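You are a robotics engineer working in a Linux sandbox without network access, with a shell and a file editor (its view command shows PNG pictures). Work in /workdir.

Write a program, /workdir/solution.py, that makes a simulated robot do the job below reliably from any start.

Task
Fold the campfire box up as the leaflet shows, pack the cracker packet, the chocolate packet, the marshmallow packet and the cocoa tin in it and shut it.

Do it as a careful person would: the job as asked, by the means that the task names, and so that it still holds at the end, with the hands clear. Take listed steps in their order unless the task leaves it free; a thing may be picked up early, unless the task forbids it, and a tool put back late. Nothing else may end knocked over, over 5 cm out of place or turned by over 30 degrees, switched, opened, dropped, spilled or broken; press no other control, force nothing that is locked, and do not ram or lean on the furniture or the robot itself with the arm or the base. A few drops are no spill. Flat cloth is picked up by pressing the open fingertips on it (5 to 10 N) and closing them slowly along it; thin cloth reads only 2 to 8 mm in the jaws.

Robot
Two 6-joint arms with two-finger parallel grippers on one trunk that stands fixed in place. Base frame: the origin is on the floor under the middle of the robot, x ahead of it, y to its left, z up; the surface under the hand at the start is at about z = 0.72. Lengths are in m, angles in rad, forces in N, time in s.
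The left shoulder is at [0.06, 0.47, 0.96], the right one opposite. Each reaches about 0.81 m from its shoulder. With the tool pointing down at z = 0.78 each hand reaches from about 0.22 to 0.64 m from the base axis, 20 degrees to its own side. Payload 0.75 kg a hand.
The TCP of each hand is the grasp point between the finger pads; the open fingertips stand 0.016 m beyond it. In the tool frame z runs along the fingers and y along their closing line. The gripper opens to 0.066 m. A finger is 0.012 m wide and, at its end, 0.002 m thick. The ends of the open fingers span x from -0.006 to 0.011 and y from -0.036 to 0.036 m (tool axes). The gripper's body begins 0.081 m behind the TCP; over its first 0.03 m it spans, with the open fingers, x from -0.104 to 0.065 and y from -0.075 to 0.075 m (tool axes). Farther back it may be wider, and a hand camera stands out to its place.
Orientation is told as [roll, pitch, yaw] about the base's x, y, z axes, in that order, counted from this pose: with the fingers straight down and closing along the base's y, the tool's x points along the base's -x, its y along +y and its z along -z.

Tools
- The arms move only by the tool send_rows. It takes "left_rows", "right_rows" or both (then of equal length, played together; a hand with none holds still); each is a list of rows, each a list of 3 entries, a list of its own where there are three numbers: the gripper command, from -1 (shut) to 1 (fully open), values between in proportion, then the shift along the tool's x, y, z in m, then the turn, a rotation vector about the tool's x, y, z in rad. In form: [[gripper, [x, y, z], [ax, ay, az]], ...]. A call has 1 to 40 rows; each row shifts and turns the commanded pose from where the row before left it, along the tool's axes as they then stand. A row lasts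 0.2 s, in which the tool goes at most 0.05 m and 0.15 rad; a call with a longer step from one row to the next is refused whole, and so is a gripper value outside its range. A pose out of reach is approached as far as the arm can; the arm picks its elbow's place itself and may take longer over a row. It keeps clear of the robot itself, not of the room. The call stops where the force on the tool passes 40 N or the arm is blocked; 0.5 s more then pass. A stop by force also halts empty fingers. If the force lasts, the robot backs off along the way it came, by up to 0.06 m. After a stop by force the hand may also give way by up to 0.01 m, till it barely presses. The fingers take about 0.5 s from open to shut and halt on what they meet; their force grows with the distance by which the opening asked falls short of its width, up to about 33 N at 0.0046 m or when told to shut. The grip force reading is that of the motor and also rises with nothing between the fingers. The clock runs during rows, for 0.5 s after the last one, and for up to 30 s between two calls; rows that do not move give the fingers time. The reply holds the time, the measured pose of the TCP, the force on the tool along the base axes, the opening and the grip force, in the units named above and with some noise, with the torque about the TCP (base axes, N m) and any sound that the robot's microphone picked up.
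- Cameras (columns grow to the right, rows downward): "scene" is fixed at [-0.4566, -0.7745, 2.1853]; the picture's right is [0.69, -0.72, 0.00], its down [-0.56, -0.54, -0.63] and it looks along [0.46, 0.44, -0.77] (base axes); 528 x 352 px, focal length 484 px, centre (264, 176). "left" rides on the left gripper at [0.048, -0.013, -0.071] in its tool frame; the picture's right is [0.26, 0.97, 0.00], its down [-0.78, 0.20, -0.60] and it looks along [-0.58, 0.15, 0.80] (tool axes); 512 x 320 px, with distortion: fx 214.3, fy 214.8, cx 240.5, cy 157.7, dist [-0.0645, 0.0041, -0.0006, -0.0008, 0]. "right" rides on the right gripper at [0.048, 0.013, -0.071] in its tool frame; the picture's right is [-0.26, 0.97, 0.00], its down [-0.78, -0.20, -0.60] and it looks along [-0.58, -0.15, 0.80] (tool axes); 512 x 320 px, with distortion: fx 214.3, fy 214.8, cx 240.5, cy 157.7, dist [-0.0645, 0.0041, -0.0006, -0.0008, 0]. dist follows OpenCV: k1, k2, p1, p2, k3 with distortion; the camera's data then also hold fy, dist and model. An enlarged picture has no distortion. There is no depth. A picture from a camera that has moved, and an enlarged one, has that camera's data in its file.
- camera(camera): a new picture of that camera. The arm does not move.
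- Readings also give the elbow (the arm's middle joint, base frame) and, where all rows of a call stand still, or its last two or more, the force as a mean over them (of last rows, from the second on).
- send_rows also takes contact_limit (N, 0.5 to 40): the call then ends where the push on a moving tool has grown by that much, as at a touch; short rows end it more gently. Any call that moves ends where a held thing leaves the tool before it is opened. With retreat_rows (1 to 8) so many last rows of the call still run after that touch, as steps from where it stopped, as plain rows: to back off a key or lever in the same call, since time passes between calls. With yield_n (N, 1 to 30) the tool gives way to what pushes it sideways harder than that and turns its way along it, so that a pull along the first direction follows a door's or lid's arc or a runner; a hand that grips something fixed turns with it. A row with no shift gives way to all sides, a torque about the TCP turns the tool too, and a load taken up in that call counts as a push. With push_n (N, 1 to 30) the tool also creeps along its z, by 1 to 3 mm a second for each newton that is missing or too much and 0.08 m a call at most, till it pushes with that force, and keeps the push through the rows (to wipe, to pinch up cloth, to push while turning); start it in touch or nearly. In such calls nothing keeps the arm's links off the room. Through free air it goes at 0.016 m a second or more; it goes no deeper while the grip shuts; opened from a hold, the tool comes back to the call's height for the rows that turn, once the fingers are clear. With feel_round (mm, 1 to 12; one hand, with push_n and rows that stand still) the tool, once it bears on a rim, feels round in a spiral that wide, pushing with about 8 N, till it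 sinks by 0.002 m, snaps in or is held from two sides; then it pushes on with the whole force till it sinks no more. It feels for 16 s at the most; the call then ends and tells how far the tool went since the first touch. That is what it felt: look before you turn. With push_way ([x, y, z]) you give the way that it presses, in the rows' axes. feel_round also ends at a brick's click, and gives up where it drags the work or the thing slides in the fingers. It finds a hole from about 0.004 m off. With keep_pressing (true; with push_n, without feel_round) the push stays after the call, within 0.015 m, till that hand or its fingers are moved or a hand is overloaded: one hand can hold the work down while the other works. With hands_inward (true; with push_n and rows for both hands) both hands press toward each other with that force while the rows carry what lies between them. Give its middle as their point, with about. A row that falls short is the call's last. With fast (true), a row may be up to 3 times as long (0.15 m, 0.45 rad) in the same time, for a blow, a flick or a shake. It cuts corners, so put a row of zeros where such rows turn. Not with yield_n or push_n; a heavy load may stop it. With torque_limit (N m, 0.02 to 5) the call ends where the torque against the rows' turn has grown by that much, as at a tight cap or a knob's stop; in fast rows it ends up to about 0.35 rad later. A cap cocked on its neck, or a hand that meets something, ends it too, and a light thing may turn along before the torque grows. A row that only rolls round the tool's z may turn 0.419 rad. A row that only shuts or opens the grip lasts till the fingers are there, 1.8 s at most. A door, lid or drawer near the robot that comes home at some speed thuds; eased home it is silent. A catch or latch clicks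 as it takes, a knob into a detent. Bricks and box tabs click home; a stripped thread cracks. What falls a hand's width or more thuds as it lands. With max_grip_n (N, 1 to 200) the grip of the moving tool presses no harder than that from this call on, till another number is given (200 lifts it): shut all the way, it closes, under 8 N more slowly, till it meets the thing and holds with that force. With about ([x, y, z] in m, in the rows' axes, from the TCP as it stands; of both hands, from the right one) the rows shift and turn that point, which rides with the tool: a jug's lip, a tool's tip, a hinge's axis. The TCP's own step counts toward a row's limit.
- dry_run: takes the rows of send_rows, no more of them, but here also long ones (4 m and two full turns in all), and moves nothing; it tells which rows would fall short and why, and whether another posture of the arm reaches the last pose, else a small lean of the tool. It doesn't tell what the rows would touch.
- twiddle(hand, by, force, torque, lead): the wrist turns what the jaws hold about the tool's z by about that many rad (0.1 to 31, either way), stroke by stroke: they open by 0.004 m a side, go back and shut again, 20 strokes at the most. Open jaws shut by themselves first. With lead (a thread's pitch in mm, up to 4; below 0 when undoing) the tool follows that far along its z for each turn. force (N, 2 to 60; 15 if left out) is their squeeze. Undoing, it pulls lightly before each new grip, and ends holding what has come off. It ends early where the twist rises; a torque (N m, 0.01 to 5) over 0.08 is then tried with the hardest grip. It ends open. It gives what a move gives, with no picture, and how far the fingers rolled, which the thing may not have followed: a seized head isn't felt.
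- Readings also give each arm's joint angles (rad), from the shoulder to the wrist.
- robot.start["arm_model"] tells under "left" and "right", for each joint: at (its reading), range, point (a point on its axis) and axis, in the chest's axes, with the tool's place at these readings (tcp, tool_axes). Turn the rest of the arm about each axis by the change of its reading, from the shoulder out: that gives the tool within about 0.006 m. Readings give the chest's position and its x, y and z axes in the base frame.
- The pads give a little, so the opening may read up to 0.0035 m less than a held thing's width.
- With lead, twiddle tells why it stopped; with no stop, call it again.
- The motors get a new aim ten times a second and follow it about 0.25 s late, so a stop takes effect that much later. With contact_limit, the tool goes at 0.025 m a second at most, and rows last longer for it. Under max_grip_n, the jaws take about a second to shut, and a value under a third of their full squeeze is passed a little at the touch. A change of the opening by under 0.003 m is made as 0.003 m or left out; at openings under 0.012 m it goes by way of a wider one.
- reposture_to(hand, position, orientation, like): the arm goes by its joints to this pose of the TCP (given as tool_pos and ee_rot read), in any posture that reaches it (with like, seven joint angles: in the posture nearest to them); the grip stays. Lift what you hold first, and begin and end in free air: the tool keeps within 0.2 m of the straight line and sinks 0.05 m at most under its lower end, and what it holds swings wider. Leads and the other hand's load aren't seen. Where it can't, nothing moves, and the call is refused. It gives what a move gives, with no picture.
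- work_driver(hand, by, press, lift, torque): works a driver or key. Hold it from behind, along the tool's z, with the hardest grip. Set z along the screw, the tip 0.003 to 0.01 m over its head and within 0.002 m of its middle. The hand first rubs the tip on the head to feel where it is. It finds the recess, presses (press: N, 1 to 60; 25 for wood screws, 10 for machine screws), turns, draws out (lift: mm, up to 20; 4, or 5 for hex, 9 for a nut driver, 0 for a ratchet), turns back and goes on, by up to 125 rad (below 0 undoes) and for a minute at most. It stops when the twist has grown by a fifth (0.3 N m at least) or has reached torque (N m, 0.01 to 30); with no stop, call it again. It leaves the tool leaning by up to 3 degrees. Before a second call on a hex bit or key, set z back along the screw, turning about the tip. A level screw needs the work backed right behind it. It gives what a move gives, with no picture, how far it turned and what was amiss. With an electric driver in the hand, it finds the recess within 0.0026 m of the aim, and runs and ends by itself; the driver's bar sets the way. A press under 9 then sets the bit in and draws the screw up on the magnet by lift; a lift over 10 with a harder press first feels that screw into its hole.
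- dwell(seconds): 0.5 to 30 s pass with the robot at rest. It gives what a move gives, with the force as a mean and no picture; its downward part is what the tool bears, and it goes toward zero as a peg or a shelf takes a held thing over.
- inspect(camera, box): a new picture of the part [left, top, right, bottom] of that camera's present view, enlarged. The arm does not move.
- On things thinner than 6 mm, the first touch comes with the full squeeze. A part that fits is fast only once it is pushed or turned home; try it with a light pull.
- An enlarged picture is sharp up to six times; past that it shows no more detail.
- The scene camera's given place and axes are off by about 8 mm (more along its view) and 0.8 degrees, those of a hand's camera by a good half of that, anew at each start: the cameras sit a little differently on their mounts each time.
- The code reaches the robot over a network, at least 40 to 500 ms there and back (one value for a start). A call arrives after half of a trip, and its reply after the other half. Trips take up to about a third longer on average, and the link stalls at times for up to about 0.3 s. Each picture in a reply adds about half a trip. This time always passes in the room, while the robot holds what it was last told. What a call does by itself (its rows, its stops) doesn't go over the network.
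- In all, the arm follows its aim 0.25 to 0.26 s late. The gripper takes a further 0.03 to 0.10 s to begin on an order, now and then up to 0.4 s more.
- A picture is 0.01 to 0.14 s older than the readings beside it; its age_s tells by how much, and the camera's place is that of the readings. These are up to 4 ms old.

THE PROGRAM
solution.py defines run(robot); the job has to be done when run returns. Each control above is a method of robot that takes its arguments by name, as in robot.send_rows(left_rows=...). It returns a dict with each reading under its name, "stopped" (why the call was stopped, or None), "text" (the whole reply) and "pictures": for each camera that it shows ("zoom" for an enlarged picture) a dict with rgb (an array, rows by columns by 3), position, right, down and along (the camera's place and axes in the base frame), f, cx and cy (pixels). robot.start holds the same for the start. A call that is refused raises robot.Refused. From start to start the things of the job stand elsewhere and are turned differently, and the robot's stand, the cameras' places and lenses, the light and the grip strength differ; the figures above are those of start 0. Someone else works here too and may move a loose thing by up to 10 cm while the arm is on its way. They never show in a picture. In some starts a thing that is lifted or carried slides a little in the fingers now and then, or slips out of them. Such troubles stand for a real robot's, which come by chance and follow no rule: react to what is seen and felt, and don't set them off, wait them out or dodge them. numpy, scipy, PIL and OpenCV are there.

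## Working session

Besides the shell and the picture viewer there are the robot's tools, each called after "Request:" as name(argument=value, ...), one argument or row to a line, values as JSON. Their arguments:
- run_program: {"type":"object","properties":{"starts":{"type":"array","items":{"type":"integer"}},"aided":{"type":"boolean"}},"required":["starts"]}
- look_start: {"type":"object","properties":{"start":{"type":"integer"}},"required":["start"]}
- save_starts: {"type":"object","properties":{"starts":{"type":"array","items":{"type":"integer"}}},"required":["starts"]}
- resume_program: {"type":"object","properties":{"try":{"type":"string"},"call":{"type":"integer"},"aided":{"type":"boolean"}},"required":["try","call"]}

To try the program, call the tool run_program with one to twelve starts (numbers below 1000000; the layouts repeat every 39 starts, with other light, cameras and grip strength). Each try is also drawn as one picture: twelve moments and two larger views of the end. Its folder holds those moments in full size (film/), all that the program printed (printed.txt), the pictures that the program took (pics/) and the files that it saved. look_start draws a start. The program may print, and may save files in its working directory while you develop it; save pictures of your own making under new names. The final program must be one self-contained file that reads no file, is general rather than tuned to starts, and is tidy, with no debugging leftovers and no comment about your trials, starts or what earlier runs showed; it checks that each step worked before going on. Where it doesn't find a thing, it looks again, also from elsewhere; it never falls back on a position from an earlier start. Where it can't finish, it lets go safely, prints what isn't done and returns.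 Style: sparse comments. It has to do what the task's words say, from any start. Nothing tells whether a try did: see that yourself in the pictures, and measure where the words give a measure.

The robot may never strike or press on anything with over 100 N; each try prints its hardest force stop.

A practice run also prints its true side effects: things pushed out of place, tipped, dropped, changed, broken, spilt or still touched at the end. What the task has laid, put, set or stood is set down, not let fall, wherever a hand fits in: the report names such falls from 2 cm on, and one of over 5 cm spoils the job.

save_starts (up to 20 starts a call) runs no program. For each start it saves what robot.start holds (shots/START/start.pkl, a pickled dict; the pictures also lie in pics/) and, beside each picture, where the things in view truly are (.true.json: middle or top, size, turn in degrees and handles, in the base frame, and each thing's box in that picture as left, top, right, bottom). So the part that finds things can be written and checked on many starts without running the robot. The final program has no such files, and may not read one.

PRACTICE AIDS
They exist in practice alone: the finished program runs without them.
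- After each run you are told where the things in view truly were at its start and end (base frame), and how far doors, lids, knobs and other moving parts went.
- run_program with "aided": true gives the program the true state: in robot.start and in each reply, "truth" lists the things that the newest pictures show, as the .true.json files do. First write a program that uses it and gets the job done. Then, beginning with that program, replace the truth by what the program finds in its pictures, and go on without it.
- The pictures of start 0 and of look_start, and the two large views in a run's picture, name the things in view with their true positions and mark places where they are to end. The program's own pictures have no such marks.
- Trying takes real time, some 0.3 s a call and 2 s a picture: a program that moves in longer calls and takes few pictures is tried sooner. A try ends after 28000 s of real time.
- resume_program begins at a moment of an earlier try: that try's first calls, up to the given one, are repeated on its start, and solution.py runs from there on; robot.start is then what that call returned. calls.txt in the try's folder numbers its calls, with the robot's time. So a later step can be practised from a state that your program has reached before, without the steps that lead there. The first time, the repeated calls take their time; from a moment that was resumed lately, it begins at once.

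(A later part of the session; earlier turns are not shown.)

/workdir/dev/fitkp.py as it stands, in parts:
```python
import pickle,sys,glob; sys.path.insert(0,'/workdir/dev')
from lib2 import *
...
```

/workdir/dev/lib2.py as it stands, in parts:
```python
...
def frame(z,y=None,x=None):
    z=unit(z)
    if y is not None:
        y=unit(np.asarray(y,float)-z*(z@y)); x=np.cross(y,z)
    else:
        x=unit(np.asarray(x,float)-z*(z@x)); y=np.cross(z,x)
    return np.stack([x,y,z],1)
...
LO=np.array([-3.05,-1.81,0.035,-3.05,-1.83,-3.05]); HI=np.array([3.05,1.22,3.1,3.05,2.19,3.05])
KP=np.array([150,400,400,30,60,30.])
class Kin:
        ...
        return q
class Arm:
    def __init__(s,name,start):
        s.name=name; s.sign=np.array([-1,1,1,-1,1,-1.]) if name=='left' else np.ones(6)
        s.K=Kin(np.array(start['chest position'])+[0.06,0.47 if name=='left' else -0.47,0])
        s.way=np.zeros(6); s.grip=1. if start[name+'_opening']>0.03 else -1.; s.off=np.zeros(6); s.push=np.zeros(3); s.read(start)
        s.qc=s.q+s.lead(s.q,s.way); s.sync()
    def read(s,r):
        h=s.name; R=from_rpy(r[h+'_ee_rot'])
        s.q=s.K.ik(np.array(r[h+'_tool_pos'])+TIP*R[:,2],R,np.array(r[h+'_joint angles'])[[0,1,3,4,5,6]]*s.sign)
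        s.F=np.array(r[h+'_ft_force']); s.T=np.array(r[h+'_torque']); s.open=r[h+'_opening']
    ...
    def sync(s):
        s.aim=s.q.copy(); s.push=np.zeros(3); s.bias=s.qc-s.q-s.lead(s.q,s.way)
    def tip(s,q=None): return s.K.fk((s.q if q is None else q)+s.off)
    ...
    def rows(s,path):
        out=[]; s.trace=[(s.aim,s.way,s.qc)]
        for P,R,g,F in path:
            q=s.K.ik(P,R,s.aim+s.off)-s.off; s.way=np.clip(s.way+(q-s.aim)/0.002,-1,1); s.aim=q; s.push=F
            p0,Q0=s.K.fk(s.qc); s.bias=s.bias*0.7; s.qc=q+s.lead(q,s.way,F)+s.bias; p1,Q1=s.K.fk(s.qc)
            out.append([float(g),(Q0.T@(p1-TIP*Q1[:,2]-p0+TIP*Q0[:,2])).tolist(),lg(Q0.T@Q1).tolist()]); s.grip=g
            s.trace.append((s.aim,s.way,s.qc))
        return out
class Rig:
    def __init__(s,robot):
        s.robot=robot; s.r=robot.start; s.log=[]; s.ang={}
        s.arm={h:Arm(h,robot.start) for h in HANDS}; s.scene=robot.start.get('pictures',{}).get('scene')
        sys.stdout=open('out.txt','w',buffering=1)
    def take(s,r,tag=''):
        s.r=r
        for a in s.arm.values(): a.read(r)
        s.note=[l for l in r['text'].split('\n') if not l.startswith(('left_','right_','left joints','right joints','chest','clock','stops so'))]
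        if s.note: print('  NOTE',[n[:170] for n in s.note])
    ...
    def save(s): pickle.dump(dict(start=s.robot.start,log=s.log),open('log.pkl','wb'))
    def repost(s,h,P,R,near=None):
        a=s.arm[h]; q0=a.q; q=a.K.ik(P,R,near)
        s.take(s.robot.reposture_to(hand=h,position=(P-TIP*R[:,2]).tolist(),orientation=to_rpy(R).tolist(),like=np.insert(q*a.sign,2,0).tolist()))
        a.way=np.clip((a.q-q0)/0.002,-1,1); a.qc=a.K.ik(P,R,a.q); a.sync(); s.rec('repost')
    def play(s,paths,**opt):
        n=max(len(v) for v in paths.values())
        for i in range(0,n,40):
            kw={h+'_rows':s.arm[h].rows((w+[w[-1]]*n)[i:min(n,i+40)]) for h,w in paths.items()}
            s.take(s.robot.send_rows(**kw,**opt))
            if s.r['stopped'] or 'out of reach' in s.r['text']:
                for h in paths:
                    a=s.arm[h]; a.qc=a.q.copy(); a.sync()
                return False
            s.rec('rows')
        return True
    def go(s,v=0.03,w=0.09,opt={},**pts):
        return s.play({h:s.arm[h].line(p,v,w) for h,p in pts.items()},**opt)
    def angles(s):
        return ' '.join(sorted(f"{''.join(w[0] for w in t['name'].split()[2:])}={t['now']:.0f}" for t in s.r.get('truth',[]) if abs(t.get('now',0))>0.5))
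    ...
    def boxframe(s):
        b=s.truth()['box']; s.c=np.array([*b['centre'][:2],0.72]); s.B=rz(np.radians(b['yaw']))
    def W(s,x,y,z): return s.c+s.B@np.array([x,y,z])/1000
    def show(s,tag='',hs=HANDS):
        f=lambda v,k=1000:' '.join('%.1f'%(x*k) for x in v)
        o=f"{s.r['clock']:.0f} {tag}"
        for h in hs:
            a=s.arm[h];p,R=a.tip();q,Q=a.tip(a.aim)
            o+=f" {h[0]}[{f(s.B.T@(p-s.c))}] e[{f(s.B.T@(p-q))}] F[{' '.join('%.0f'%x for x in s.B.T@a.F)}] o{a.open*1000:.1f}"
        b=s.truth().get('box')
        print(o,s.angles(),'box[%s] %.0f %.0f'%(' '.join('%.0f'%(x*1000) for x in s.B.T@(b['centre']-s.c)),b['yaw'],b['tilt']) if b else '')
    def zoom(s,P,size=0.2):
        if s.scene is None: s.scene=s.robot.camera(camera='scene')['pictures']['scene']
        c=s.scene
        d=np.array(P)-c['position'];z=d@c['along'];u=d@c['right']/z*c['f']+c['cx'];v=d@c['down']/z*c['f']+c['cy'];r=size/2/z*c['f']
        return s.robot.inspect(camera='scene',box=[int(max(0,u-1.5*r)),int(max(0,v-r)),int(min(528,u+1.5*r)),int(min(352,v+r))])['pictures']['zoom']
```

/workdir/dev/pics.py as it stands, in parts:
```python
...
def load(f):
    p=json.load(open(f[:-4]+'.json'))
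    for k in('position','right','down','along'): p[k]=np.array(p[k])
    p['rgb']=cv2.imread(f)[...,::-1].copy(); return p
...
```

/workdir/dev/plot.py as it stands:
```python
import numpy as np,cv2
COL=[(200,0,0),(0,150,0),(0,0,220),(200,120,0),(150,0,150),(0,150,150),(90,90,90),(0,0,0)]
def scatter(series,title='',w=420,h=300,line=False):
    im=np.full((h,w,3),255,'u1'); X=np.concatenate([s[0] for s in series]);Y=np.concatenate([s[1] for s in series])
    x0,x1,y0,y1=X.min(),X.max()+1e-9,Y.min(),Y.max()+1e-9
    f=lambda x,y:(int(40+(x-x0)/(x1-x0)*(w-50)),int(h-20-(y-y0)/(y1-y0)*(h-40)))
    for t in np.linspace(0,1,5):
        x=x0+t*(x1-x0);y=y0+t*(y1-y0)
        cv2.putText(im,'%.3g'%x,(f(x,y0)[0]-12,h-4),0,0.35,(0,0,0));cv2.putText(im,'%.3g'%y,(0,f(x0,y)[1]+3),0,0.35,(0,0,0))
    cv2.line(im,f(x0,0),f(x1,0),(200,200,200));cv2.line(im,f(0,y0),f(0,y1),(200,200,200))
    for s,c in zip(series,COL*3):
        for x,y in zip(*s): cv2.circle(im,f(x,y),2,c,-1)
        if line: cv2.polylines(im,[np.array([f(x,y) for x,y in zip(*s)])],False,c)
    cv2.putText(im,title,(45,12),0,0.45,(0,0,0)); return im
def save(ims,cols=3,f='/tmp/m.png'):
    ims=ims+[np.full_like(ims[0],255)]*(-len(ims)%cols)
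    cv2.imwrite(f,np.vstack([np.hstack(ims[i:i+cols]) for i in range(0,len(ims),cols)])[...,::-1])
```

```bash
cd /workdir; for s in 13 52; do cut -c1-170 runs/021_start$s/out.txt; done
```

```text
[-1.05040747  0.74828655  1.44677867  0.18813493  0.86458186 -2.68367406]
10 hold r[62.0 -54.3 7.1] e[2.0 0.7 0.1] F[6 6 18] o0.0  box[1 1 1] -3 0
z0 -1.591554430937614
15 low l[-105.1 28.3 4.5] e[-1.6 -1.7 0.4] F[-7 8 3] o66.1  box[0 0 1] -3 0
16 pre l[-104.9 27.9 4.2] e[-1.4 -2.1 0.1] F[-6 4 3] o66.1  box[0 0 1] -3 0
17 pre l[-104.4 27.1 4.9] e[-0.9 -2.9 0.7] F[-11 7 4] o66.1  box[0 0 1] -3 0
18 pre l[-101.5 27.8 4.9] e[2.0 -2.2 0.8] F[-14 9 4] o66.1  box[3 -1 1] -4 0
19 arc3 l[-100.9 28.0 5.1] e[0.5 -2.0 -1.6] F[-10 4 -0] o66.1  box[3 -1 1] -4 0
20 arc6 l[-99.7 28.7 5.9] e[1.6 -1.3 -3.4] F[-7 0 -7] o66.1 ls=1 box[4 -2 2] -4 0
21 arc10 l[-98.6 30.0 7.0] e[2.1 0.0 -5.8] F[-6 -0 -8] o66.1 ls=2 box[5 -2 1] -5 0
22 arc15 l[-98.5 30.1 10.9] e[1.3 0.1 -6.2] F[-0 -6 -8] o66.1 ls=7 box[5 -2 2] -5 0
23 arc20 l[-82.4 37.5 21.9] e[16.1 7.5 0.7] F[0 0 -6] o66.1  box[5 -2 1] -5 0
25 arc30 l[-84.8 34.3 28.0] e[10.0 4.3 -1.2] F[1 -1 -6] o66.1  box[5 -2 1] -5 0
26 arc45 l[-82.2 32.5 37.1] e[4.7 2.5 -2.4] F[1 -1 -6] o66.1  box[5 -2 1] -5 0
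28 arc60 l[-74.0 31.2 44.9] e[2.6 1.2 -2.6] F[-5 8 2] o66.1  box[5 -2 1] -5 0
31 rel l[-126.7 30.0 64.6] e[0.8 0.0 -1.1] F[6 -9 -4] o66.1  box[5 -2 1] -5 0
38 push l[-88.1 28.9 35.9] e[-0.1 -1.1 -0.5] F[-6 6 2] o0.0  box[5 -2 1] -5 0
40 rel l[-150.2 30.1 33.0] e[-0.2 0.1 -2.0] F[6 -8 -4] o0.0  box[5 -2 1] -5 0
45 push l[-69.4 29.5 32.9] e[0.6 -0.5 -0.6] F[-6 9 2] o0.0  box[5 -2 1] -5 0
48 rel l[-150.2 29.3 32.6] e[-0.2 -0.7 -2.4] F[5 -9 -5] o0.0  box[5 -2 1] -5 0
52 push l[-55.0 28.5 27.4] e[-0.0 -1.5 -1.1] F[-7 8 2] o0.0  box[5 -2 1] -5 0
56 rel l[-150.2 28.4 32.3] e[-0.2 -1.6 -2.7] F[4 -7 -4] o0.0  box[5 -2 1] -5 0
60 push l[-45.8 29.1 16.4] e[-0.8 -0.9 -2.1] F[-7 8 2] o0.0  box[5 -2 1] -5 0
64 rel l[-150.2 30.5 31.1] e[-0.2 0.5 -3.9] F[6 -8 -4] o0.0  box[5 -2 1] -5 0
95 dw l[-150.6 29.3 35.6] e[-0.6 -0.7 0.6] F[1 -2 -2] o0.0 r[63.3 -58.8 7.1] e[4.3 -2.7 0.1] F[2 1 19] o0.0  box[5 -2 1] -5 0
  NOTE ['left hand out of reach, approached as far as the arm can: row 4 (row 4: joint 6 at its end (1 is at the shoulder); short by 0.01 m and 0.017 rad)']
[-1.06585539  0.60027     1.63923496  0.29638517  0.69055277 -3.06793015]
10 hold r[61.5 -53.8 7.3] e[1.5 1.2 0.3] F[-2 -1 17] o0.0  box[0 0 1] -3 0
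  NOTE ['left hand out of reach, approached as far as the arm can: row 6 (row 6: joint 6 at its end (1 is at the shoulder); short by 0.006 m and 0.017 rad)']
z0 28.88004876863237
  NOTE ['left hand out of reach, approached as far as the arm can: row 2 (row 2: joint 6 at its end (1 is at the shoulder); short by 0.004 m and 0.017 rad)']
13 low l[-125.2 38.5 38.8] e[0.0 0.0 0.0] F[-0 1 -4] o66.1  box[0 0 1] -3 0
14 pre l[-116.4 42.0 40.4] e[8.8 3.4 1.7] F[3 -5 -4] o66.1  box[0 0 1] -3 0
15 pre l[-110.7 44.2 41.5] e[14.5 5.6 2.7] F[2 -2 -5] o66.1  box[0 0 1] -3 0
16 pre l[-101.3 45.4 45.3] e[23.9 6.8 6.5] F[-0 -1 -5] o66.1  box[0 0 1] -3 0
18 arc3 l[-73.5 43.1 61.4] e[27.7 3.4 21.5] F[-5 5 1] o66.1  box[0 0 1] -3 0
19 arc6 l[-71.4 42.5 66.6] e[29.6 2.8 24.1] F[2 -3 -5] o66.1  box[0 0 1] -3 0
20 arc10 l[-72.0 43.0 68.0] e[28.5 3.3 22.0] F[2 -2 -5] o66.1  box[0 0 1] -3 0
21 arc15 l[-75.7 41.9 72.3] e[23.8 2.2 22.1] F[2 -3 -4] o66.1  box[0 0 1] -3 0
22 arc20 l[-76.2 41.6 74.7] e[22.1 1.9 20.3] F[1 -1 -5] o66.1  box[0 0 1] -3 0
24 arc30 l[-79.9 39.9 80.4] e[14.6 0.2 18.1] F[2 -0 -5] o66.1  box[0 0 1] -3 0
25 arc45 l[-77.0 37.3 90.0] e[9.6 -2.4 17.4] F[0 -1 -5] o66.1  box[0 0 1] -3 0
27 arc60 l[-68.0 37.2 98.8] e[8.3 -2.5 18.2] F[-5 4 -1] o66.1  box[0 0 1] -3 0
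30 rel l[-119.4 37.4 86.7] e[10.2 -2.3 18.3] F[5 -8 -3] o66.1  box[0 0 1] -3 0
  NOTE ['left hand out of reach, approached as far as the arm can: row 1 (row 1: joint 6 at its end (1 is at the shoulder); short by 0.008 m and 0.017 rad)']
  NOTE ['left hand out of reach, approached as far as the arm can: row 3 (row 3: joint 6 at its end (1 is at the shoulder); short by 0.007 m and 0.017 rad)']
33 push l[-124.0 33.1 85.1] e[0.0 0.0 0.0] F[0 0 4] o0.0  box[1 0 1] -3 0
  NOTE ['left hand out of reach, approached as far as the arm can: row 10 (row 10: joint 6 at its end (1 is at the shoulder); short by 0.009 m and 0.017 rad)']
36 rel l[-112.7 25.9 41.0] e[0.0 0.0 0.0] F[5 -9 -5] o0.0  box[1 0 1] -3 0
  NOTE ['left hand out of reach, approached as far as the arm can: row 2 (row 2: joint 6 at its end (1 is at the shoulder); short by 0.008 m and 0.017 rad)']
37 push l[-117.4 22.4 45.7] e[0.0 0.0 0.0] F[4 -7 -5] o0.0  box[1 0 1] -3 0
  NOTE ['left hand out of reach, approached as far as the arm can: row 7 (row 7: joint 6 at its end (1 is at the shoulder); short by 0.009 m and 0.017 rad)']
39 rel l[-116.9 25.4 55.9] e[0.0 0.0 0.0] F[6 -8 -5] o0.0  box[1 0 1] -3 0
  NOTE ['left hand out of reach, approached as far as the arm can: row 2 (row 2: joint 6 at its end (1 is at the shoulder); short by 0.009 m and 0.017 rad)']
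40 push l[-121.3 24.0 58.1] e[0.0 0.0 0.0] F[5 -8 -3] o0.0  box[1 0 1] -3 0
  NOTE ['left hand out of reach, approached as far as the arm can: row 7 (row 7: joint 6 at its end (1 is at the shoulder); short by 0.009 m and 0.017 rad)']
42 rel l[-109.8 21.6 56.2] e[0.0 0.0 0.0] F[4 -8 -4] o0.0  box[1 0 1] -3 0
  NOTE ['left hand out of reach, approached as far as the arm can: row 2 (row 2: joint 6 at its end (1 is at the shoulder); short by 0.007 m and 0.017 rad)']
43 push l[-114.6 22.4 57.9] e[0.0 0.0 0.0] F[5 -8 -4] o0.0  box[1 0 1] -3 0
  NOTE ['left hand out of reach, approached as far as the arm can: row 7 (row 7: joint 6 at its end (1 is at the shoulder); short by 0.009 m and 0.017 rad)']
46 rel l[-110.0 22.6 55.7] e[0.0 0.0 0.0] F[5 -8 -4] o0.0  box[1 0 1] -3 0
76 dw l[-110.5 21.6 60.6] e[-0.5 -1.0 4.9] F[1 -2 -2] o0.0 r[61.5 -53.9 7.2] e[1.5 1.1 0.2] F[-1 0 17] o0.0  box[1 0 1] -3 0
```

```bash
cd /workdir
python dev/fitkp.py runs/020_start13/log.pkl runs/021_start13/log.pkl
```

```text
0 [60.614  0.     0.024] res 0.39517254348420705 tau sd 0.8463175819623339
1 [154.121  51.055 -22.705] res 2.025796275279618 tau sd 6.495139954251828
2 [273.121  53.74  -11.721] res 1.1536140512045479 tau sd 4.30606271770103
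3 [56.239  8.985  0.06 ] res 0.2499603227925094 tau sd 0.5018260419327779
4 [63.773 42.012 -0.208] res 1.0958004433635098 tau sd 1.4412219396253139
5 [0.118 0.    0.029] res 0.049708437109086415 tau sd 0.049711552743753294
```

View /tmp/m.png

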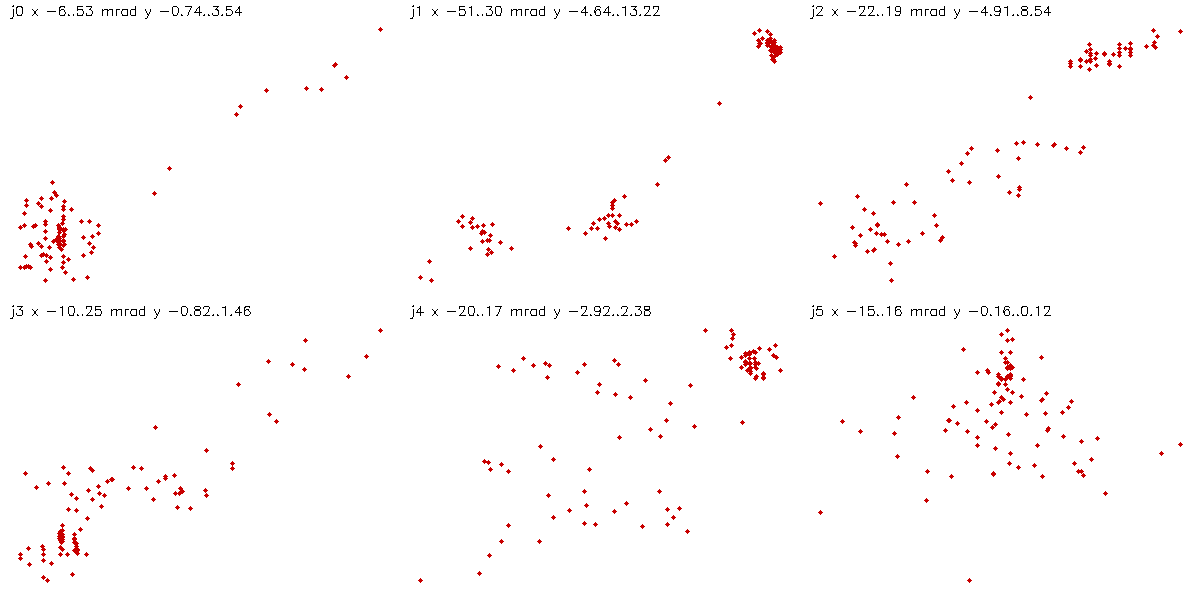

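```bash
cd /workdir; sed -i 's/KP=np.array(\[150,400,400,30,60,30.\])/KP=np.array([65,400,300,45,60,30.])/' dev/lib2.py
cat > solution.py <<'E'
import sys,os; sys.path.insert(0,'/workdir/dev')
from lib2 import *
def run(robot):
    var=int(os.getcwd().split('start')[-1])//39
    g=Rig(robot); g.boxframe(); W=g.W; B=g.B; L=g.arm['left']
    Rh=B@frame([0.1,0.35,-1],x=[0,-1,0])
    tilt=np.radians(10); F=(12,18)[var]
    Rs=B@frame([np.sin(tilt),0,-np.cos(tilt)],x=[0,-1,0])
    o=0.033*Rs[:,1]*np.sign((B.T@Rs)[0,1]); V=lambda x,y,z:W(x,y,z)+o
    g.go(left=[(None,None,1)]*3,right=[(None,None,-1)]*3)
    g.repost('left',V(-160,0,120),Rs);g.repost('right',W(65,0,100),Rh)
    g.go(right=[(W(65,0,25),Rh)],left=[(V(-160,0,25),Rs)],v=0.02); print(L.q)
    g.go(right=[(W(65,0,7),Rh),(None,None,None,[0,0,-26])],v=0.005); g.show('hold',['right'])
    g.boxframe()
    g.go(left=[(V(-155,0,-6),Rs)],v=0.005)
    z0=(L.tip()[0][2]-o[2]-0.72)*1000; print('z0',z0)
    g.go(left=[(V(-155,0,z0+3),Rs),(V(-145,0,z0),Rs),(V(-136,0,z0),Rs)],v=0.003);g.show('low',['left'])
    for f in (F/3,F*2/3,F): g.go(left=[(None,None,None,B@[f,0,0])],right=[(None,None,None,B@[-f/2,0,-26])]); g.show('pre')
    x0=(B.T@(L.tip()[0]-o-g.c))[0]*1000
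    for a in (3,6,10,15,20,30,45,60):
        r=np.radians(a); f=F if a<25 else F/2
        g.go(left=[(V(x0+50-50*np.cos(r),0,z0+50*np.sin(r)),Rs,None,B@[f*np.cos(r)+2*np.sin(r),0,2-f*np.sin(r)])],right=[(None,None,None,B@[-f/2,0,-26])],v=0.003); g.show(f'arc{a}',['left'])
        if a in(20,60): g.zoom(W(-100,0,20),0.25)
    g.go(left=[(None,None,None,[0,0,0]),(V(-160,0,60),Rs)],right=[(None,None,None,[0,0,-20])],v=0.005); g.show('rel',['left'])
    g.go(left=[(W(-160,0,60),Rs,-1)],v=0.005)
    for x,z in ((-88,38),(-70,35),(-55,30),(-45,20)):
        g.go(left=[(W(-150,0,z0+6),Rs),(W(-125,0,z0+6),Rs),(W(-105,0,z0+30),Rs),(W(x,0,z0+z),Rs)],v=0.008); g.show('push',['left'])
        g.zoom(W(-100,0,20),0.25)
        g.go(left=[(W(-100,0,40),Rs),(W(-150,0,35),Rs)],v=0.008); g.show('rel',['left'])
    g.take(robot.dwell(seconds=30)); g.show('dw')
    g.save()
E
```

```text
(no output)
```

Request:
run_program(
  starts=[13,52],
  aided=true,
)

```text
start 13: the program ran to its end; ended at 99 s after 35 calls; force stops 0; side effects: campfire is still touched; picture: runs/022_start13/film.png
truly, at the start (base frame, m): campfire box middle [0.466, 0.004, 0.721], turned -3.0 degrees; cracker packet middle [0.642, -0.325, 0.734], turned 53.0 degrees; campfire box inside top [0.466, 0.006, 0.723], turned -3.0 degrees; chocolate packet middle [0.383, -0.306, 0.729], turned -78.0 degrees; marshmallow packet middle [0.656, 0.338, 0.734], turned -101.0 degrees; cocoa tin middle [0.354, 0.445, 0.734], turned -46.0 degrees; campfire box left front ear middle [0.344, -0.102, 0.721], turned to -0.0 degrees (shut 90.0, open 0.0); campfire box inner wall middle [0.457, -0.164, 0.721], turned to -0.0 degrees (shut 90.0, open 0.0); campfire box wall top middle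 [0.459, -0.136, 0.721], turned to -0.0 degrees (shut 90.0, open 0.0); campfire box front wall middle [0.46, -0.107, 0.721], turned to -0.0 degrees (shut 90.0, open 0.0); campfire box left back ear middle [0.356, 0.122, 0.721], turned to 0.0 degrees (shut 90.0, open 0.0); campfire box left side middle [0.35, 0.01, 0.721], turned to 0.0 degrees (shut 90.0, open 0.0); campfire box left lid wing middle [0.372, 0.231, 0.721], turned to 0.0 degrees (shut 90.0, open 0.0); campfire box right front ear middle [0.577, -0.114, 0.721], turned to -0.0 degrees (shut 90.0, open 0.0); campfire box back wall middle [0.472, 0.116, 0.721], turned to -0.0 degrees (shut 90.0, open 0.0); campfire box lid middle [0.478, 0.222, 0.721], turned to 0.0 degrees (shut 90.0, open 0.0)
truly, at the end (base frame, m): campfire box middle [0.477, -0.017, 0.721], turned -4.0 degrees; cracker packet middle [0.642, -0.325, 0.734], turned 53.0 degrees; campfire box inside top [0.477, -0.016, 0.723], turned -4.0 degrees; chocolate packet middle [0.383, -0.306, 0.729], turned -78.0 degrees; marshmallow packet middle [0.656, 0.338, 0.734], turned -101.0 degrees; cocoa tin middle [0.354, 0.445, 0.734], turned -46.0 degrees; campfire box right side middle [0.593, -0.026, 0.722], turned to 0.1 degrees (shut 90.0, open 0.0); campfire box left side middle [0.361, -0.009, 0.722], turned to 0.0 degrees (shut 90.0, open 0.0); campfire box front wall middle [0.469, -0.129, 0.722], turned to 0.0 degrees (shut 90.0, open 0.0); campfire box right front ear middle [0.585, -0.138, 0.722], turned to 0.0 degrees (shut 90.0, open 0.0); campfire box left back ear middle [0.369, 0.102, 0.722], turned to 0.0 degrees (shut 90.0, open 0.0); campfire box wall top middle [0.467, -0.157, 0.722], turned to -0.0 degrees (shut 90.0,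 open 0.0); campfire box right back ear middle [0.601, 0.085, 0.722], turned to 0.0 degrees (shut 90.0, open 0.0); campfire box back wall middle [0.485, 0.094, 0.721], turned to 0.0 degrees (shut 90.0, open 0.0); campfire box left front ear middle [0.353, -0.121, 0.722], turned to 0.0 degrees (shut 90.0, open 0.0); campfire box inner wall middle [0.465, -0.185, 0.722], turned to -0.0 degrees (shut 90.0, open 0.0)
truly, parts that move: campfire box left front ear turns from 90 (shut) to 0 (open) degrees: -0 at the start, -0 to -0 on the way, 0 at the end; campfire box inner wall turns from 90 (shut) to 0 (open) degrees: -0 at the start, -0 to -0 on the way, -0 at the end; campfire box wall top turns from 90 (shut) to 0 (open) degrees: -0 at the start, -0 to -0 on the way, -0 at the end; campfire box front wall turns from 90 (shut) to 0 (open) degrees: -0 at the start, -0 to -0 on the way, 0 at the end; campfire box left back ear turns from 90 (shut) to 0 (open) degrees: 0 at the start, 0 to 0 on the way, 0 at the end; campfire box left side turns from 90 (shut) to 0 (open) degrees: 0 at the start, 0 to 0 on the way, 0 at the end; campfire box left lid wing turns from 90 (shut) to 0 (open) degrees: 0 at the start, 0 to 0 on the way, 0 at the end; campfire box right front ear turns from 90 (shut) to 0 (open) degrees: -0 at the start, -0 to -0 on the way, 0 at the end

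start 52: the program ran to its end; ended at 100 s after 35 calls; force stops 0; side effects: campfire is still touched; picture: runs/022_start52/film.png
truly, at the start (base frame, m): campfire box middle [0.466, 0.004, 0.721], turned -3.0 degrees; cracker packet middle [0.642, -0.325, 0.734], turned 53.0 degrees; campfire box inside top [0.466, 0.006, 0.723], turned -3.0 degrees; chocolate packet middle [0.383, -0.306, 0.729], turned -78.0 degrees; marshmallow packet middle [0.656, 0.338, 0.734], turned -101.0 degrees; cocoa tin middle [0.354, 0.445, 0.734], turned -46.0 degrees; campfire box left lid wing middle [0.372, 0.231, 0.721], turned to 0.0 degrees (shut 90.0, open 0.0); campfire box lid middle [0.478, 0.222, 0.721], turned to 0.0 degrees (shut 90.0, open 0.0); campfire box left back ear middle [0.356, 0.122, 0.721], turned to 0.0 degrees (shut 90.0, open 0.0); campfire box back wall middle [0.472, 0.116, 0.721], turned to -0.0 degrees (shut 90.0, open 0.0); campfire box lid flap middle [0.484, 0.324, 0.721], turned to 0.0 degrees (shut 90.0, open 0.0); campfire box left front ear middle [0.344, -0.102, 0.721], turned to -0.0 degrees (shut 90.0, open 0.0); campfire box right lid wing middle [0.585, 0.22, 0.721], turned to 0.0 degrees (shut 90.0, open 0.0); campfire box left side middle [0.35, 0.01, 0.721], turned to 0.0 degrees (shut 90.0, open 0.0); campfire box wall top middle [0.459, -0.136, 0.721], turned to -0.0 degrees (shut 90.0, open 0.0); campfire box right back ear middle [0.589, 0.109, 0.721], turned to 0.0 degrees (shut 90.0, open 0.0)
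truly, at the end (base frame, m): campfire box middle [0.472, -0.007, 0.721], turned -3.0 degrees; cracker packet middle [0.642, -0.325, 0.734], turned 53.0 degrees; campfire box inside top [0.472, -0.005, 0.723], turned -3.0 degrees; chocolate packet middle [0.383, -0.306, 0.729], turned -78.0 degrees; marshmallow packet middle [0.656, 0.338, 0.734], turned -101.0 degrees; cocoa tin middle [0.354, 0.445, 0.734], turned -46.0 degrees; campfire box right side middle [0.588, -0.014, 0.722], turned to 0.0 degrees (shut 90.0, open 0.0); campfire box left side middle [0.355, 0.0, 0.722], turned to 0.0 degrees (shut 90.0, open 0.0); campfire box right front ear middle [0.581, -0.127, 0.722], turned to -0.0 degrees (shut 90.0, open 0.0); campfire box front wall middle [0.465, -0.119, 0.722], turned to 0.0 degrees (shut 90.0, open 0.0); campfire box wall top middle [0.463, -0.147, 0.722], turned to -0.0 degrees (shut 90.0, open 0.0); campfire box left front ear middle [0.348, -0.112, 0.722], turned to -0.0 degrees (shut 90.0, open 0.0); campfire box left back ear middle [0.362, 0.111, 0.722], turned to 0.0 degrees (shut 90.0, open 0.0); campfire box right back ear middle [0.595, 0.097, 0.722], turned to 0.0 degrees (shut 90.0, open 0.0); campfire box inner wall middle [0.461, -0.175, 0.722], turned to -0.0 degrees (shut 90.0, open 0.0); campfire box back wall middle [0.478, 0.104, 0.721], turned to 0.0 degrees (shut 90.0, open 0.0)
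truly, parts that move: campfire box left lid wing turns from 90 (shut) to 0 (open) degrees: 0 at the start, 0 to 0 on the way, 0 at the end; campfire box lid turns from 90 (shut) to 0 (open) degrees: 0 at the start, 0 to 0 on the way, 0 at the end; campfire box left back ear turns from 90 (shut) to 0 (open) degrees: 0 at the start, 0 to 0 on the way, 0 at the end; campfire box back wall turns from 90 (shut) to 0 (open) degrees: -0 at the start, -0 to -0 on the way, 0 at the end; campfire box lid flap turns from 90 (shut) to 0 (open) degrees: 0 at the start, 0 to 0 on the way, 0 at the end; campfire box left front ear turns from 90 (shut) to 0 (open) degrees: -0 at the start, -0 to -0 on the way, -0 at the end; campfire box right lid wing turns from 90 (shut) to 0 (open) degrees: 0 at the start, 0 to 0 on the way, 0 at the end; campfire box left side turns from 90 (shut) to 0 (open) degrees: 0 at the start, 0 to 0 on the way, 0 at the end
```

```bash
cd /workdir; for s in 13 52; do cut -c1-150 runs/022_start$s/out.txt; done
```

```text
  NOTE ['right hand out of reach, approached as far as the arm can: row 4 (row 4: joint 2 at its end (1 is at the shoulder); short by 0.008 m and 0.0 
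[-1.08251095  0.79569854  1.28429691  0.17579982  0.98810493 -2.69143867]
  NOTE ['right hand out of reach, approached as far as the arm can: row 3 (row 3: joint 2 at its end (1 is at the shoulder); short by 0.005 m and 0.0 
9 hold r[66.4 0.6 29.4] e[0.0 0.0 0.0] F[-6 -4 3] o0.0  box[0 0 1] -3 0
z0 -1.4599197722980906
14 low l[-103.2 -3.9 7.7] e[0.3 -3.9 3.4] F[-5 8 2] o66.1  box[0 0 1] -3 0
  NOTE ['right hand out of reach, approached as far as the arm can: row 6 (row 6: joint 2 at its end (1 is at the shoulder); short by 0.006 m and 0.01
16 pre l[-87.4 3.7 10.4] e[0.0 0.0 0.0] F[-4 4 1] o66.1 r[58.1 -7.1 7.4] e[0.0 0.0 0.0] F[1 1 2] o0.0  box[0 0 1] -3 0
  NOTE ['right hand out of reach, approached as far as the arm can: row 5 (row 5: joint 2 at its end (1 is at the shoulder); short by 0.007 m and 0.01
18 pre l[-70.5 11.5 12.0] e[0.0 0.0 0.0] F[-8 5 -2] o65.0 r[57.9 -10.5 7.6] e[0.0 0.0 0.0] F[11 7 8] o0.0  box[0 -2 1] -3 0
  NOTE ['right hand out of reach, approached as far as the arm can: row 6 (row 6: joint 2 at its end (1 is at the shoulder); short by 0.007 m and 0.01
20 pre l[-63.9 8.6 14.1] e[0.0 0.0 0.0] F[-22 7 -6] o63.2 r[59.2 -19.7 7.5] e[0.0 0.0 0.0] F[16 6 16] o0.0  box[2 -10 1] -4 0
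  NOTE ['left hand out of reach, approached as far as the arm can: row 1 (row 1: the arm would meet the other arm; short by 0.003 m and 0.0 rad)']
20 arc3 l[-62.8 6.6 14.7] e[0.0 0.0 0.0] F[-28 11 -6] o62.9  box[2 -12 1] -4 0
  NOTE ['left hand out of reach, approached as far as the arm can: row 1 (row 1: the arm would meet the other arm; short by 0.014 m and 0.017 rad)', '
21 arc6 l[-62.7 6.5 14.7] e[0.0 0.0 0.0] F[-27 10 -6] o62.9  box[2 -12 1] -4 0
  NOTE ['left hand out of reach, approached as far as the arm can: row 1 (row 1: the arm would meet the other arm; short by 0.014 m and 0.017 rad)', '
22 arc10 l[-62.7 6.4 14.7] e[0.0 0.0 0.0] F[-26 11 -6] o62.9  box[2 -12 1] -4 0
  NOTE ['left hand out of reach, approached as far as the arm can: row 1 (row 1: the arm would meet the other arm; short by 0.014 m and 0.017 rad)', '
23 arc15 l[-62.6 6.3 14.7] e[0.0 0.0 0.0] F[-26 10 -5] o62.9  box[2 -12 1] -4 0
  NOTE ['left hand out of reach, approached as far as the arm can: row 1 (row 1: the arm would meet the other arm; short by 0.015 m and 0.017 rad)', '
24 arc20 l[-62.4 6.3 14.6] e[0.0 0.0 0.0] F[-26 10 -6] o62.9  box[2 -12 1] -4 0
  NOTE ['stopped in row 2 (left hand): the arm was blocked (hand on the other arm); the commanded pose is now the measured one']
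25 arc30 l[-62.8 6.0 14.0] e[0.0 0.0 0.0] F[3 -5 -1] o65.8  box[4 -14 1] -4 0
28 arc45 l[-59.9 -5.5 36.7] e[-10.7 -5.5 -2.9] F[-18 14 -4] o64.4  box[8 -19 1] -4 0
30 arc60 l[-57.0 -9.3 43.6] e[-18.2 -9.3 -4.0] F[-23 17 -4] o64.1  box[11 -21 1] -4 0
35 rel l[-123.8 -2.9 76.2] e[3.7 -2.9 10.5] F[6 -10 -3] o66.1  box[12 -21 1] -4 0
41 push l[-85.1 -5.4 48.6] e[2.9 -5.4 12.1] F[-6 9 2] o0.0  box[12 -21 1] -4 0
44 rel l[-147.4 -3.7 44.7] e[2.6 -3.7 9.7] F[6 -10 -3] o0.0  box[12 -21 1] -4 0
48 push l[-67.4 -5.6 46.3] e[2.6 -5.6 12.8] F[-6 8 1] o0.0  box[12 -21 1] -4 0
51 rel l[-147.1 -4.5 43.7] e[2.9 -4.5 8.7] F[5 -11 -4] o0.0  box[12 -21 1] -4 0
56 push l[-51.6 -4.9 41.7] e[3.4 -4.9 13.2] F[-7 10 2] o0.0  box[12 -21 1] -4 0
59 rel l[-148.0 -4.1 44.3] e[2.0 -4.1 9.3] F[5 -10 -4] o0.0  box[12 -21 1] -4 0
64 push l[-41.3 -4.3 31.6] e[3.7 -4.3 13.1] F[-8 9 1] o0.0  box[12 -21 1] -4 0
68 rel l[-147.8 -3.9 44.2] e[2.2 -3.9 9.2] F[5 -10 -3] o0.0  box[12 -21 1] -4 0
99 dw l[-147.6 -4.9 49.3] e[2.4 -4.9 14.3] F[2 -2 -2] o0.0 r[74.9 -37.4 7.1] e[13.4 -13.2 -0.5] F[7 1 10] o0.0  box[12 -20 1] -4 0
  NOTE ['right hand out of reach, approached as far as the arm can: row 4 (row 4: joint 2 at its end (1 is at the shoulder); short by 0.009 m and 0.01
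[-1.08394518  0.79488787  1.28502138  0.17923757  0.98963106 -2.69636682]
  NOTE ['right hand out of reach, approached as far as the arm can: row 4 (row 4: joint 2 at its end (1 is at the shoulder); short by 0.005 m and 0.0 
9 hold r[65.4 1.3 29.7] e[0.0 0.0 0.0] F[-2 -1 3] o0.0  box[0 0 1] -3 0
z0 -1.4562375441197206
14 low l[-103.0 -5.0 7.8] e[0.5 -5.0 3.5] F[-5 8 2] o66.1  box[0 0 1] -3 0
  NOTE ['right hand out of reach, approached as far as the arm can: row 5 (row 5: joint 2 at its end (1 is at the shoulder); short by 0.006 m and 0.01
16 pre l[-79.8 8.7 8.7] e[0.0 0.0 0.0] F[2 -1 1] o66.1 r[54.3 -3.8 10.7] e[0.0 0.0 0.0] F[-6 -7 1] o0.0  box[0 0 1] -3 0
  NOTE ['right hand out of reach, approached as far as the arm can: row 4 (row 4: joint 2 at its end (1 is at the shoulder); short by 0.007 m and 0.01
18 pre l[-67.5 10.1 12.5] e[0.0 0.0 0.0] F[-16 7 -2] o64.6 r[59.0 -10.7 8.0] e[0.0 0.0 0.0] F[16 9 4] o0.0  box[1 0 1] -3 0
  NOTE ['stopped in row 6 (left hand): the arm was blocked (hand on the other arm); the commanded pose is now the measured one']
19 pre l[-58.7 8.2 13.7] e[0.0 0.0 0.0] F[-2 2 -1] o66.1 r[63.3 -19.5 8.0] e[0.0 0.0 0.0] F[2 2 0] o0.0  box[1 -3 2] -3 0
  NOTE ['right hand out of reach, approached as far as the arm can: row 7 (row 7: the arm would meet the other arm; short by 0.009 m and 0.017 rad)']
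21 arc3 l[-45.4 -4.9 19.5] e[0.0 0.0 0.0] F[-26 12 2] o63.5  box[7 -9 1] -3 0
  NOTE ['stopped in row 3 (left hand): the arm was blocked (hand on the other arm); the commanded pose is now the measured one']
22 arc6 l[-46.2 -4.3 19.0] e[0.0 0.0 0.0] F[-4 4 0] o65.7  box[8 -10 2] -3 0
24 arc10 l[-43.7 -4.1 20.0] e[14.2 -4.1 7.1] F[-9 -11 1] o63.8  box[8 -11 1] -3 0
25 arc15 l[-44.5 -2.7 22.3] e[12.4 -2.7 5.1] F[-14 -4 -12] o63.8  box[7 -11 1] -3 0
26 arc20 l[-44.6 -2.0 23.1] e[11.0 -2.0 1.7] F[-14 -4 -12] o63.8  box[6 -11 1] -4 0
28 arc30 l[-48.2 -0.8 25.3] e[3.7 -0.8 -4.0] F[-1 -10 -13] o65.0  box[6 -11 1] -4 0
30 arc45 l[-10.4 18.2 48.5] e[33.7 18.2 8.8] F[-1 2 -0] o66.1  box[6 -11 1] -4 0
31 arc60 l[-9.0 11.9 56.2] e[24.6 11.9 8.7] F[-10 10 0] o66.1  box[6 -11 1] -4 0
37 rel l[-122.7 -4.7 75.2] e[4.8 -4.7 9.5] F[6 -11 -3] o66.1  box[6 -11 1] -4 0
43 push l[-83.2 -7.3 48.8] e[4.8 -7.3 12.2] F[-6 9 2] o0.0  box[6 -11 1] -4 0
46 rel l[-144.4 -6.2 45.1] e[5.6 -6.2 10.1] F[5 -10 -5] o0.0  box[6 -11 1] -4 0
50 push l[-64.8 -6.6 45.7] e[5.2 -6.6 12.2] F[-6 9 2] o0.0  box[6 -11 1] -4 0
53 rel l[-146.0 -4.8 43.8] e[4.0 -4.8 8.8] F[6 -10 -4] o0.0  box[6 -11 1] -4 0
57 push l[-50.5 -5.3 40.5] e[4.5 -5.3 12.0] F[-7 9 1] o0.0  box[6 -11 1] -4 0
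61 rel l[-146.5 -5.2 42.9] e[3.5 -5.2 7.9] F[5 -9 -4] o0.0  box[6 -11 1] -4 0
65 push l[-40.8 -5.2 31.4] e[4.2 -5.2 12.9] F[-8 9 2] o0.0  box[6 -11 1] -4 0
69 rel l[-146.0 -3.5 42.3] e[4.0 -3.5 7.3] F[5 -10 -4] o0.0  box[6 -11 1] -4 0
100 dw l[-145.7 -5.3 47.6] e[4.3 -5.3 12.6] F[1 -2 -2] o0.0 r[75.4 -40.6 7.2] e[-3.2 -3.3 -0.5] F[-1 -0 11] o0.0  box[7 -11 1] -3 0
```

```bash
cd /workdir
cat > dev/lay.py <<'E'
import pickle,json,glob,numpy as np,cv2,sys
sys.path.insert(0,'/workdir/dev')
HALF=[(0,-191),(86.5,-191),(89.5,-138),(93.5,-136),(95,-142.5),(130,-142.5),(140.3,-122.5),(141.7,-84),(141.7,84),(140.3,121.5),(130,141),(93,141),(93,146),(103,151),(112,161),(120,174),(129,189),(129,277),(87,293),(82.5,300),(70.5,341.5),(0,341.5)]
OUT=np.array(HALF+[(-x,y) for x,y in HALF[::-1]])/1000
def things(s):
    d={}
    for f in glob.glob(f'/workdir/shots/{s}/pics/*.true.json'):
        t=json.load(open(f))
        for x in (t if isinstance(t,list) else t['things']): d[x['name']]=x
    return d
if __name__=='__main__':
    S=200; im=np.full((7*150,6*250,3),255,np.uint8)
    for s in range(39):
        d=things(s); ox,oy=250*(s%6),150*(s//6)
        px=lambda P:np.int32(np.c_[ox+125-P[:,1]*S,oy+148-(P[:,0]-0.08)*S])
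        cv2.rectangle(im,(ox,oy),(ox+250,oy+150),(200,200,200))
        for x in (0.17,0.37,0.6): cv2.polylines(im,[px(np.array([[x,-.6],[x,.6]]))],False,(220,220,220))
        cv2.polylines(im,[px(np.array([[.1,0],[.8,0]]))],False,(220,220,220))
        for n,c in (('campfire box',(60,120,170)),('cracker packet',(0,190,220)),('chocolate packet',(0,0,200)),('marshmallow packet',(120,120,120)),('cocoa tin',(0,130,0))):
            if n not in d: continue
            t=d[n]; a=np.radians(t['yaw']); R=np.array([[np.cos(a),-np.sin(a)],[np.sin(a),np.cos(a)]])
            P=OUT if n[1]=='a' and n[0]=='c' else np.array([[1,1],[1,-1],[-1,-1],[-1,1]])*t['size'][:2]/2
            cv2.polylines(im,[px(P@R.T+t['centre'][:2])],True,c,1)
        b=d['campfire box']; cv2.putText(im,f"{s}: {b['centre'][0]:.2f} {b['centre'][1]:.2f} {b['yaw']:.0f}",(ox+3,oy+146),0,0.4,(0,0,0))
    cv2.imwrite('/tmp/m.png',im)
E
python dev/lay.py
```

```text
(no output)
```

View /tmp/m.png

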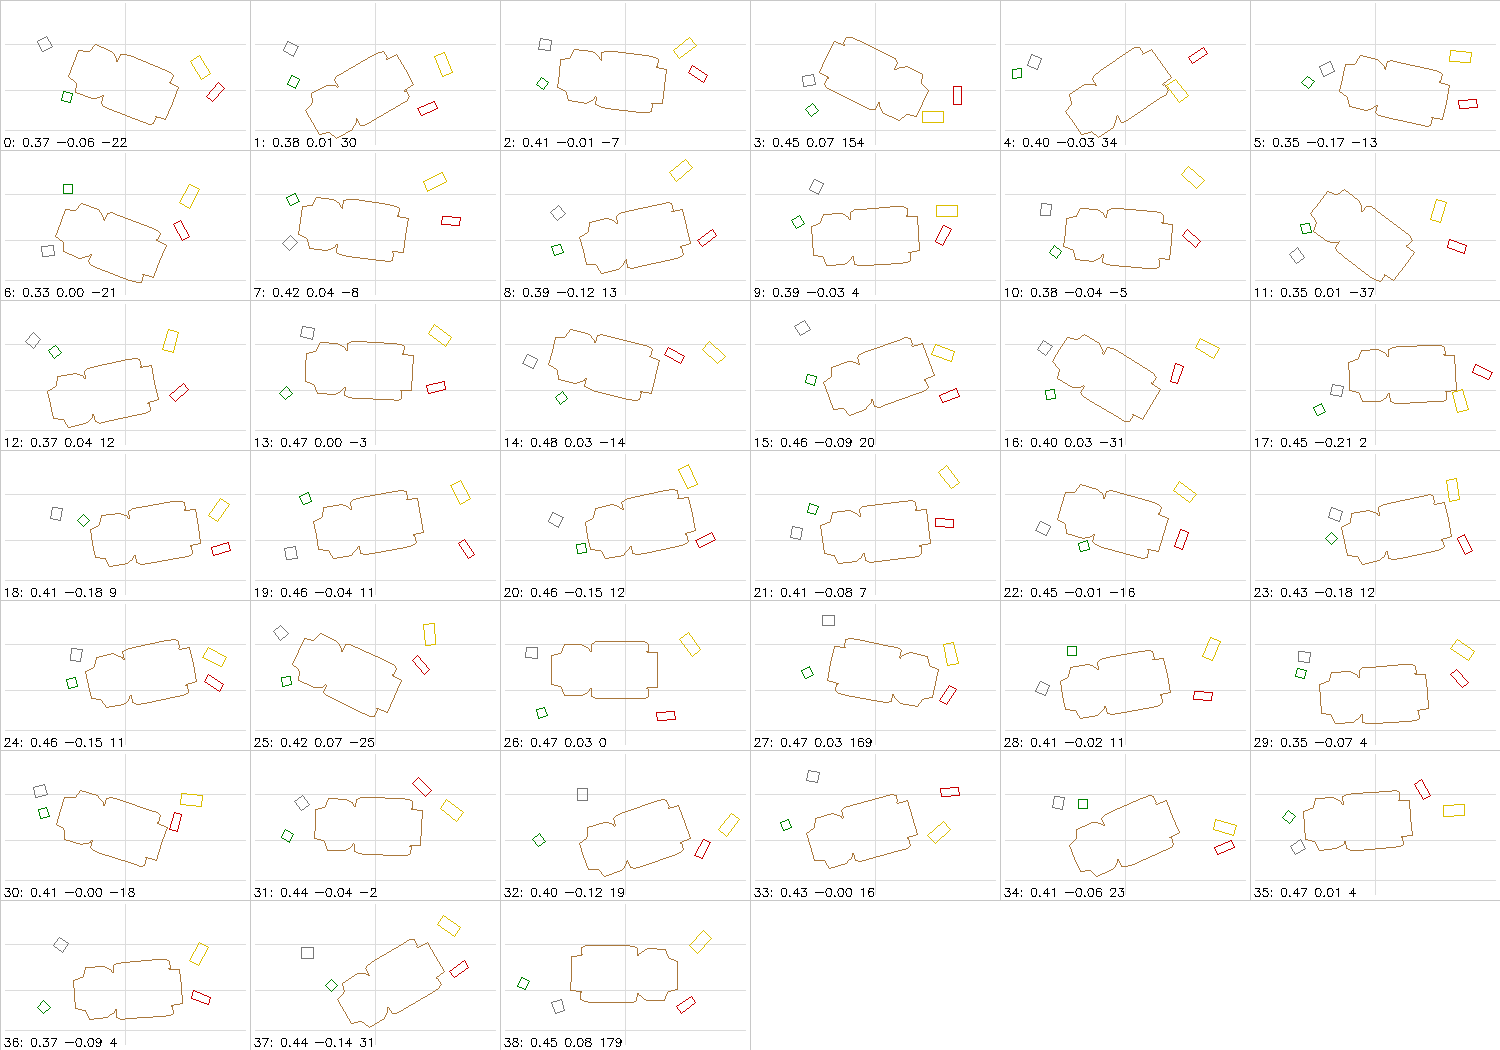

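```bash
cd /workdir; python - <<'E'
s=open('dev/lib2.py').read()
s=s.replace("class Arm:",'''def hand_boxes(opening):
    """Boxes [low, high] in tool axes, from the fingertips, in m."""
    b=[[-20,-76,-118,20,76,-88],[38,-14,-112,66,14,-82],[-116,-26,-158,-38,26,-108],[-42,-40,-216,42,40,-118]]
    h=opening*500
    for d0,d1,x0,x1,t in ((0,20,-7,11,10),(20,45,-16,17,20),(45,88,-28,28,26)):
        b+=[[x0,h,-d1,x1,h+t,-d0],[x0,-h-t,-d1,x1,-h,-d0]]
    return np.array(b,float).reshape(-1,2,3)/1000
def hand_points(opening):
    out=[]
    for lo,hi in hand_boxes(opening):
        out.append(np.stack(np.meshgrid(*[np.linspace(a,b,int((b-a)/0.025)+2) for a,b in zip(lo,hi)]),-1).reshape(-1,3))
    return np.vstack(out)
def gap(a,b):
    """Distance between two hands, each (tip, axes, opening)."""
    best=1
    for (p,R,o),(q,Q,u) in ((a,b),(b,a)):
        X=(hand_points(o)@R.T+p-q)@Q; B=hand_boxes(u)
        best=min(best,np.linalg.norm(np.maximum(0,np.maximum(B[:,0]-X[:,None],X[:,None]-B[:,1])),axis=2).min())
    return best
class Arm:''',1)
s=s.replace("""            kw={h+'_rows':s.arm[h].rows((w+[w[-1]]*n)[i:min(n,i+40)]) for h,w in paths.items()}
""","""            kw={h+'_rows':s.arm[h].rows((w+[w[-1]]*n)[i:min(n,i+40)]) for h,w in paths.items()}
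            s.check(paths,min(n,i+40)-i)
""")
s=s.replace("""    def play(s,paths""","""    def check(s,paths,n):
        for k in sorted({n,*range(1,n,3)}):
            hs=[]
            for h,a in s.arm.items():
                q,_,qc=a.trace[k] if h in paths else (a.q,0,a.qc)
                if (qc<LO).any() or (qc>HI).any(): raise RuntimeError(f'{h} joint limit {qc.round(2)}')
                hs.append((*a.tip(q),0.033*(a.grip+1)))
            d=gap(*hs)
            if d<0.004: raise RuntimeError(f'hands meet in row {k}')
            s.mingap=min(d,s.mingap)
    def play(s,paths""",1)
s=s.replace("s.log=[]; s.ang={}","s.log=[]; s.ang={}; s.mingap=1")
s=s.replace("""                    a=s.arm[h]; a.qc=a.q.copy(); a.sync()
                return False""","""                    a=s.arm[h]; a.qc=a.q.copy(); a.sync()
                s.save(); raise RuntimeError('stopped')""")
s=s.replace("        print(o,s.angles(),","        o+=f' gap{s.mingap*1000:.0f}' if s.mingap<0.03 else ''; s.mingap=1\n        print(o,s.angles(),")
open('dev/lib2.py','w').write(s)
s=open('solution.py').read()
s=s.replace("W(65,0,","W(75,0,").replace("Rh=B@frame([0.1,0.35,-1],x=[0,-1,0])","Rh=B@frame([-0.1,0.35,-1],x=[0,-1,0])").replace("(-55,30),(-45,20))","(-60,28))")
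open('solution.py','w').write(s)
E
```

```text
(no output)
```

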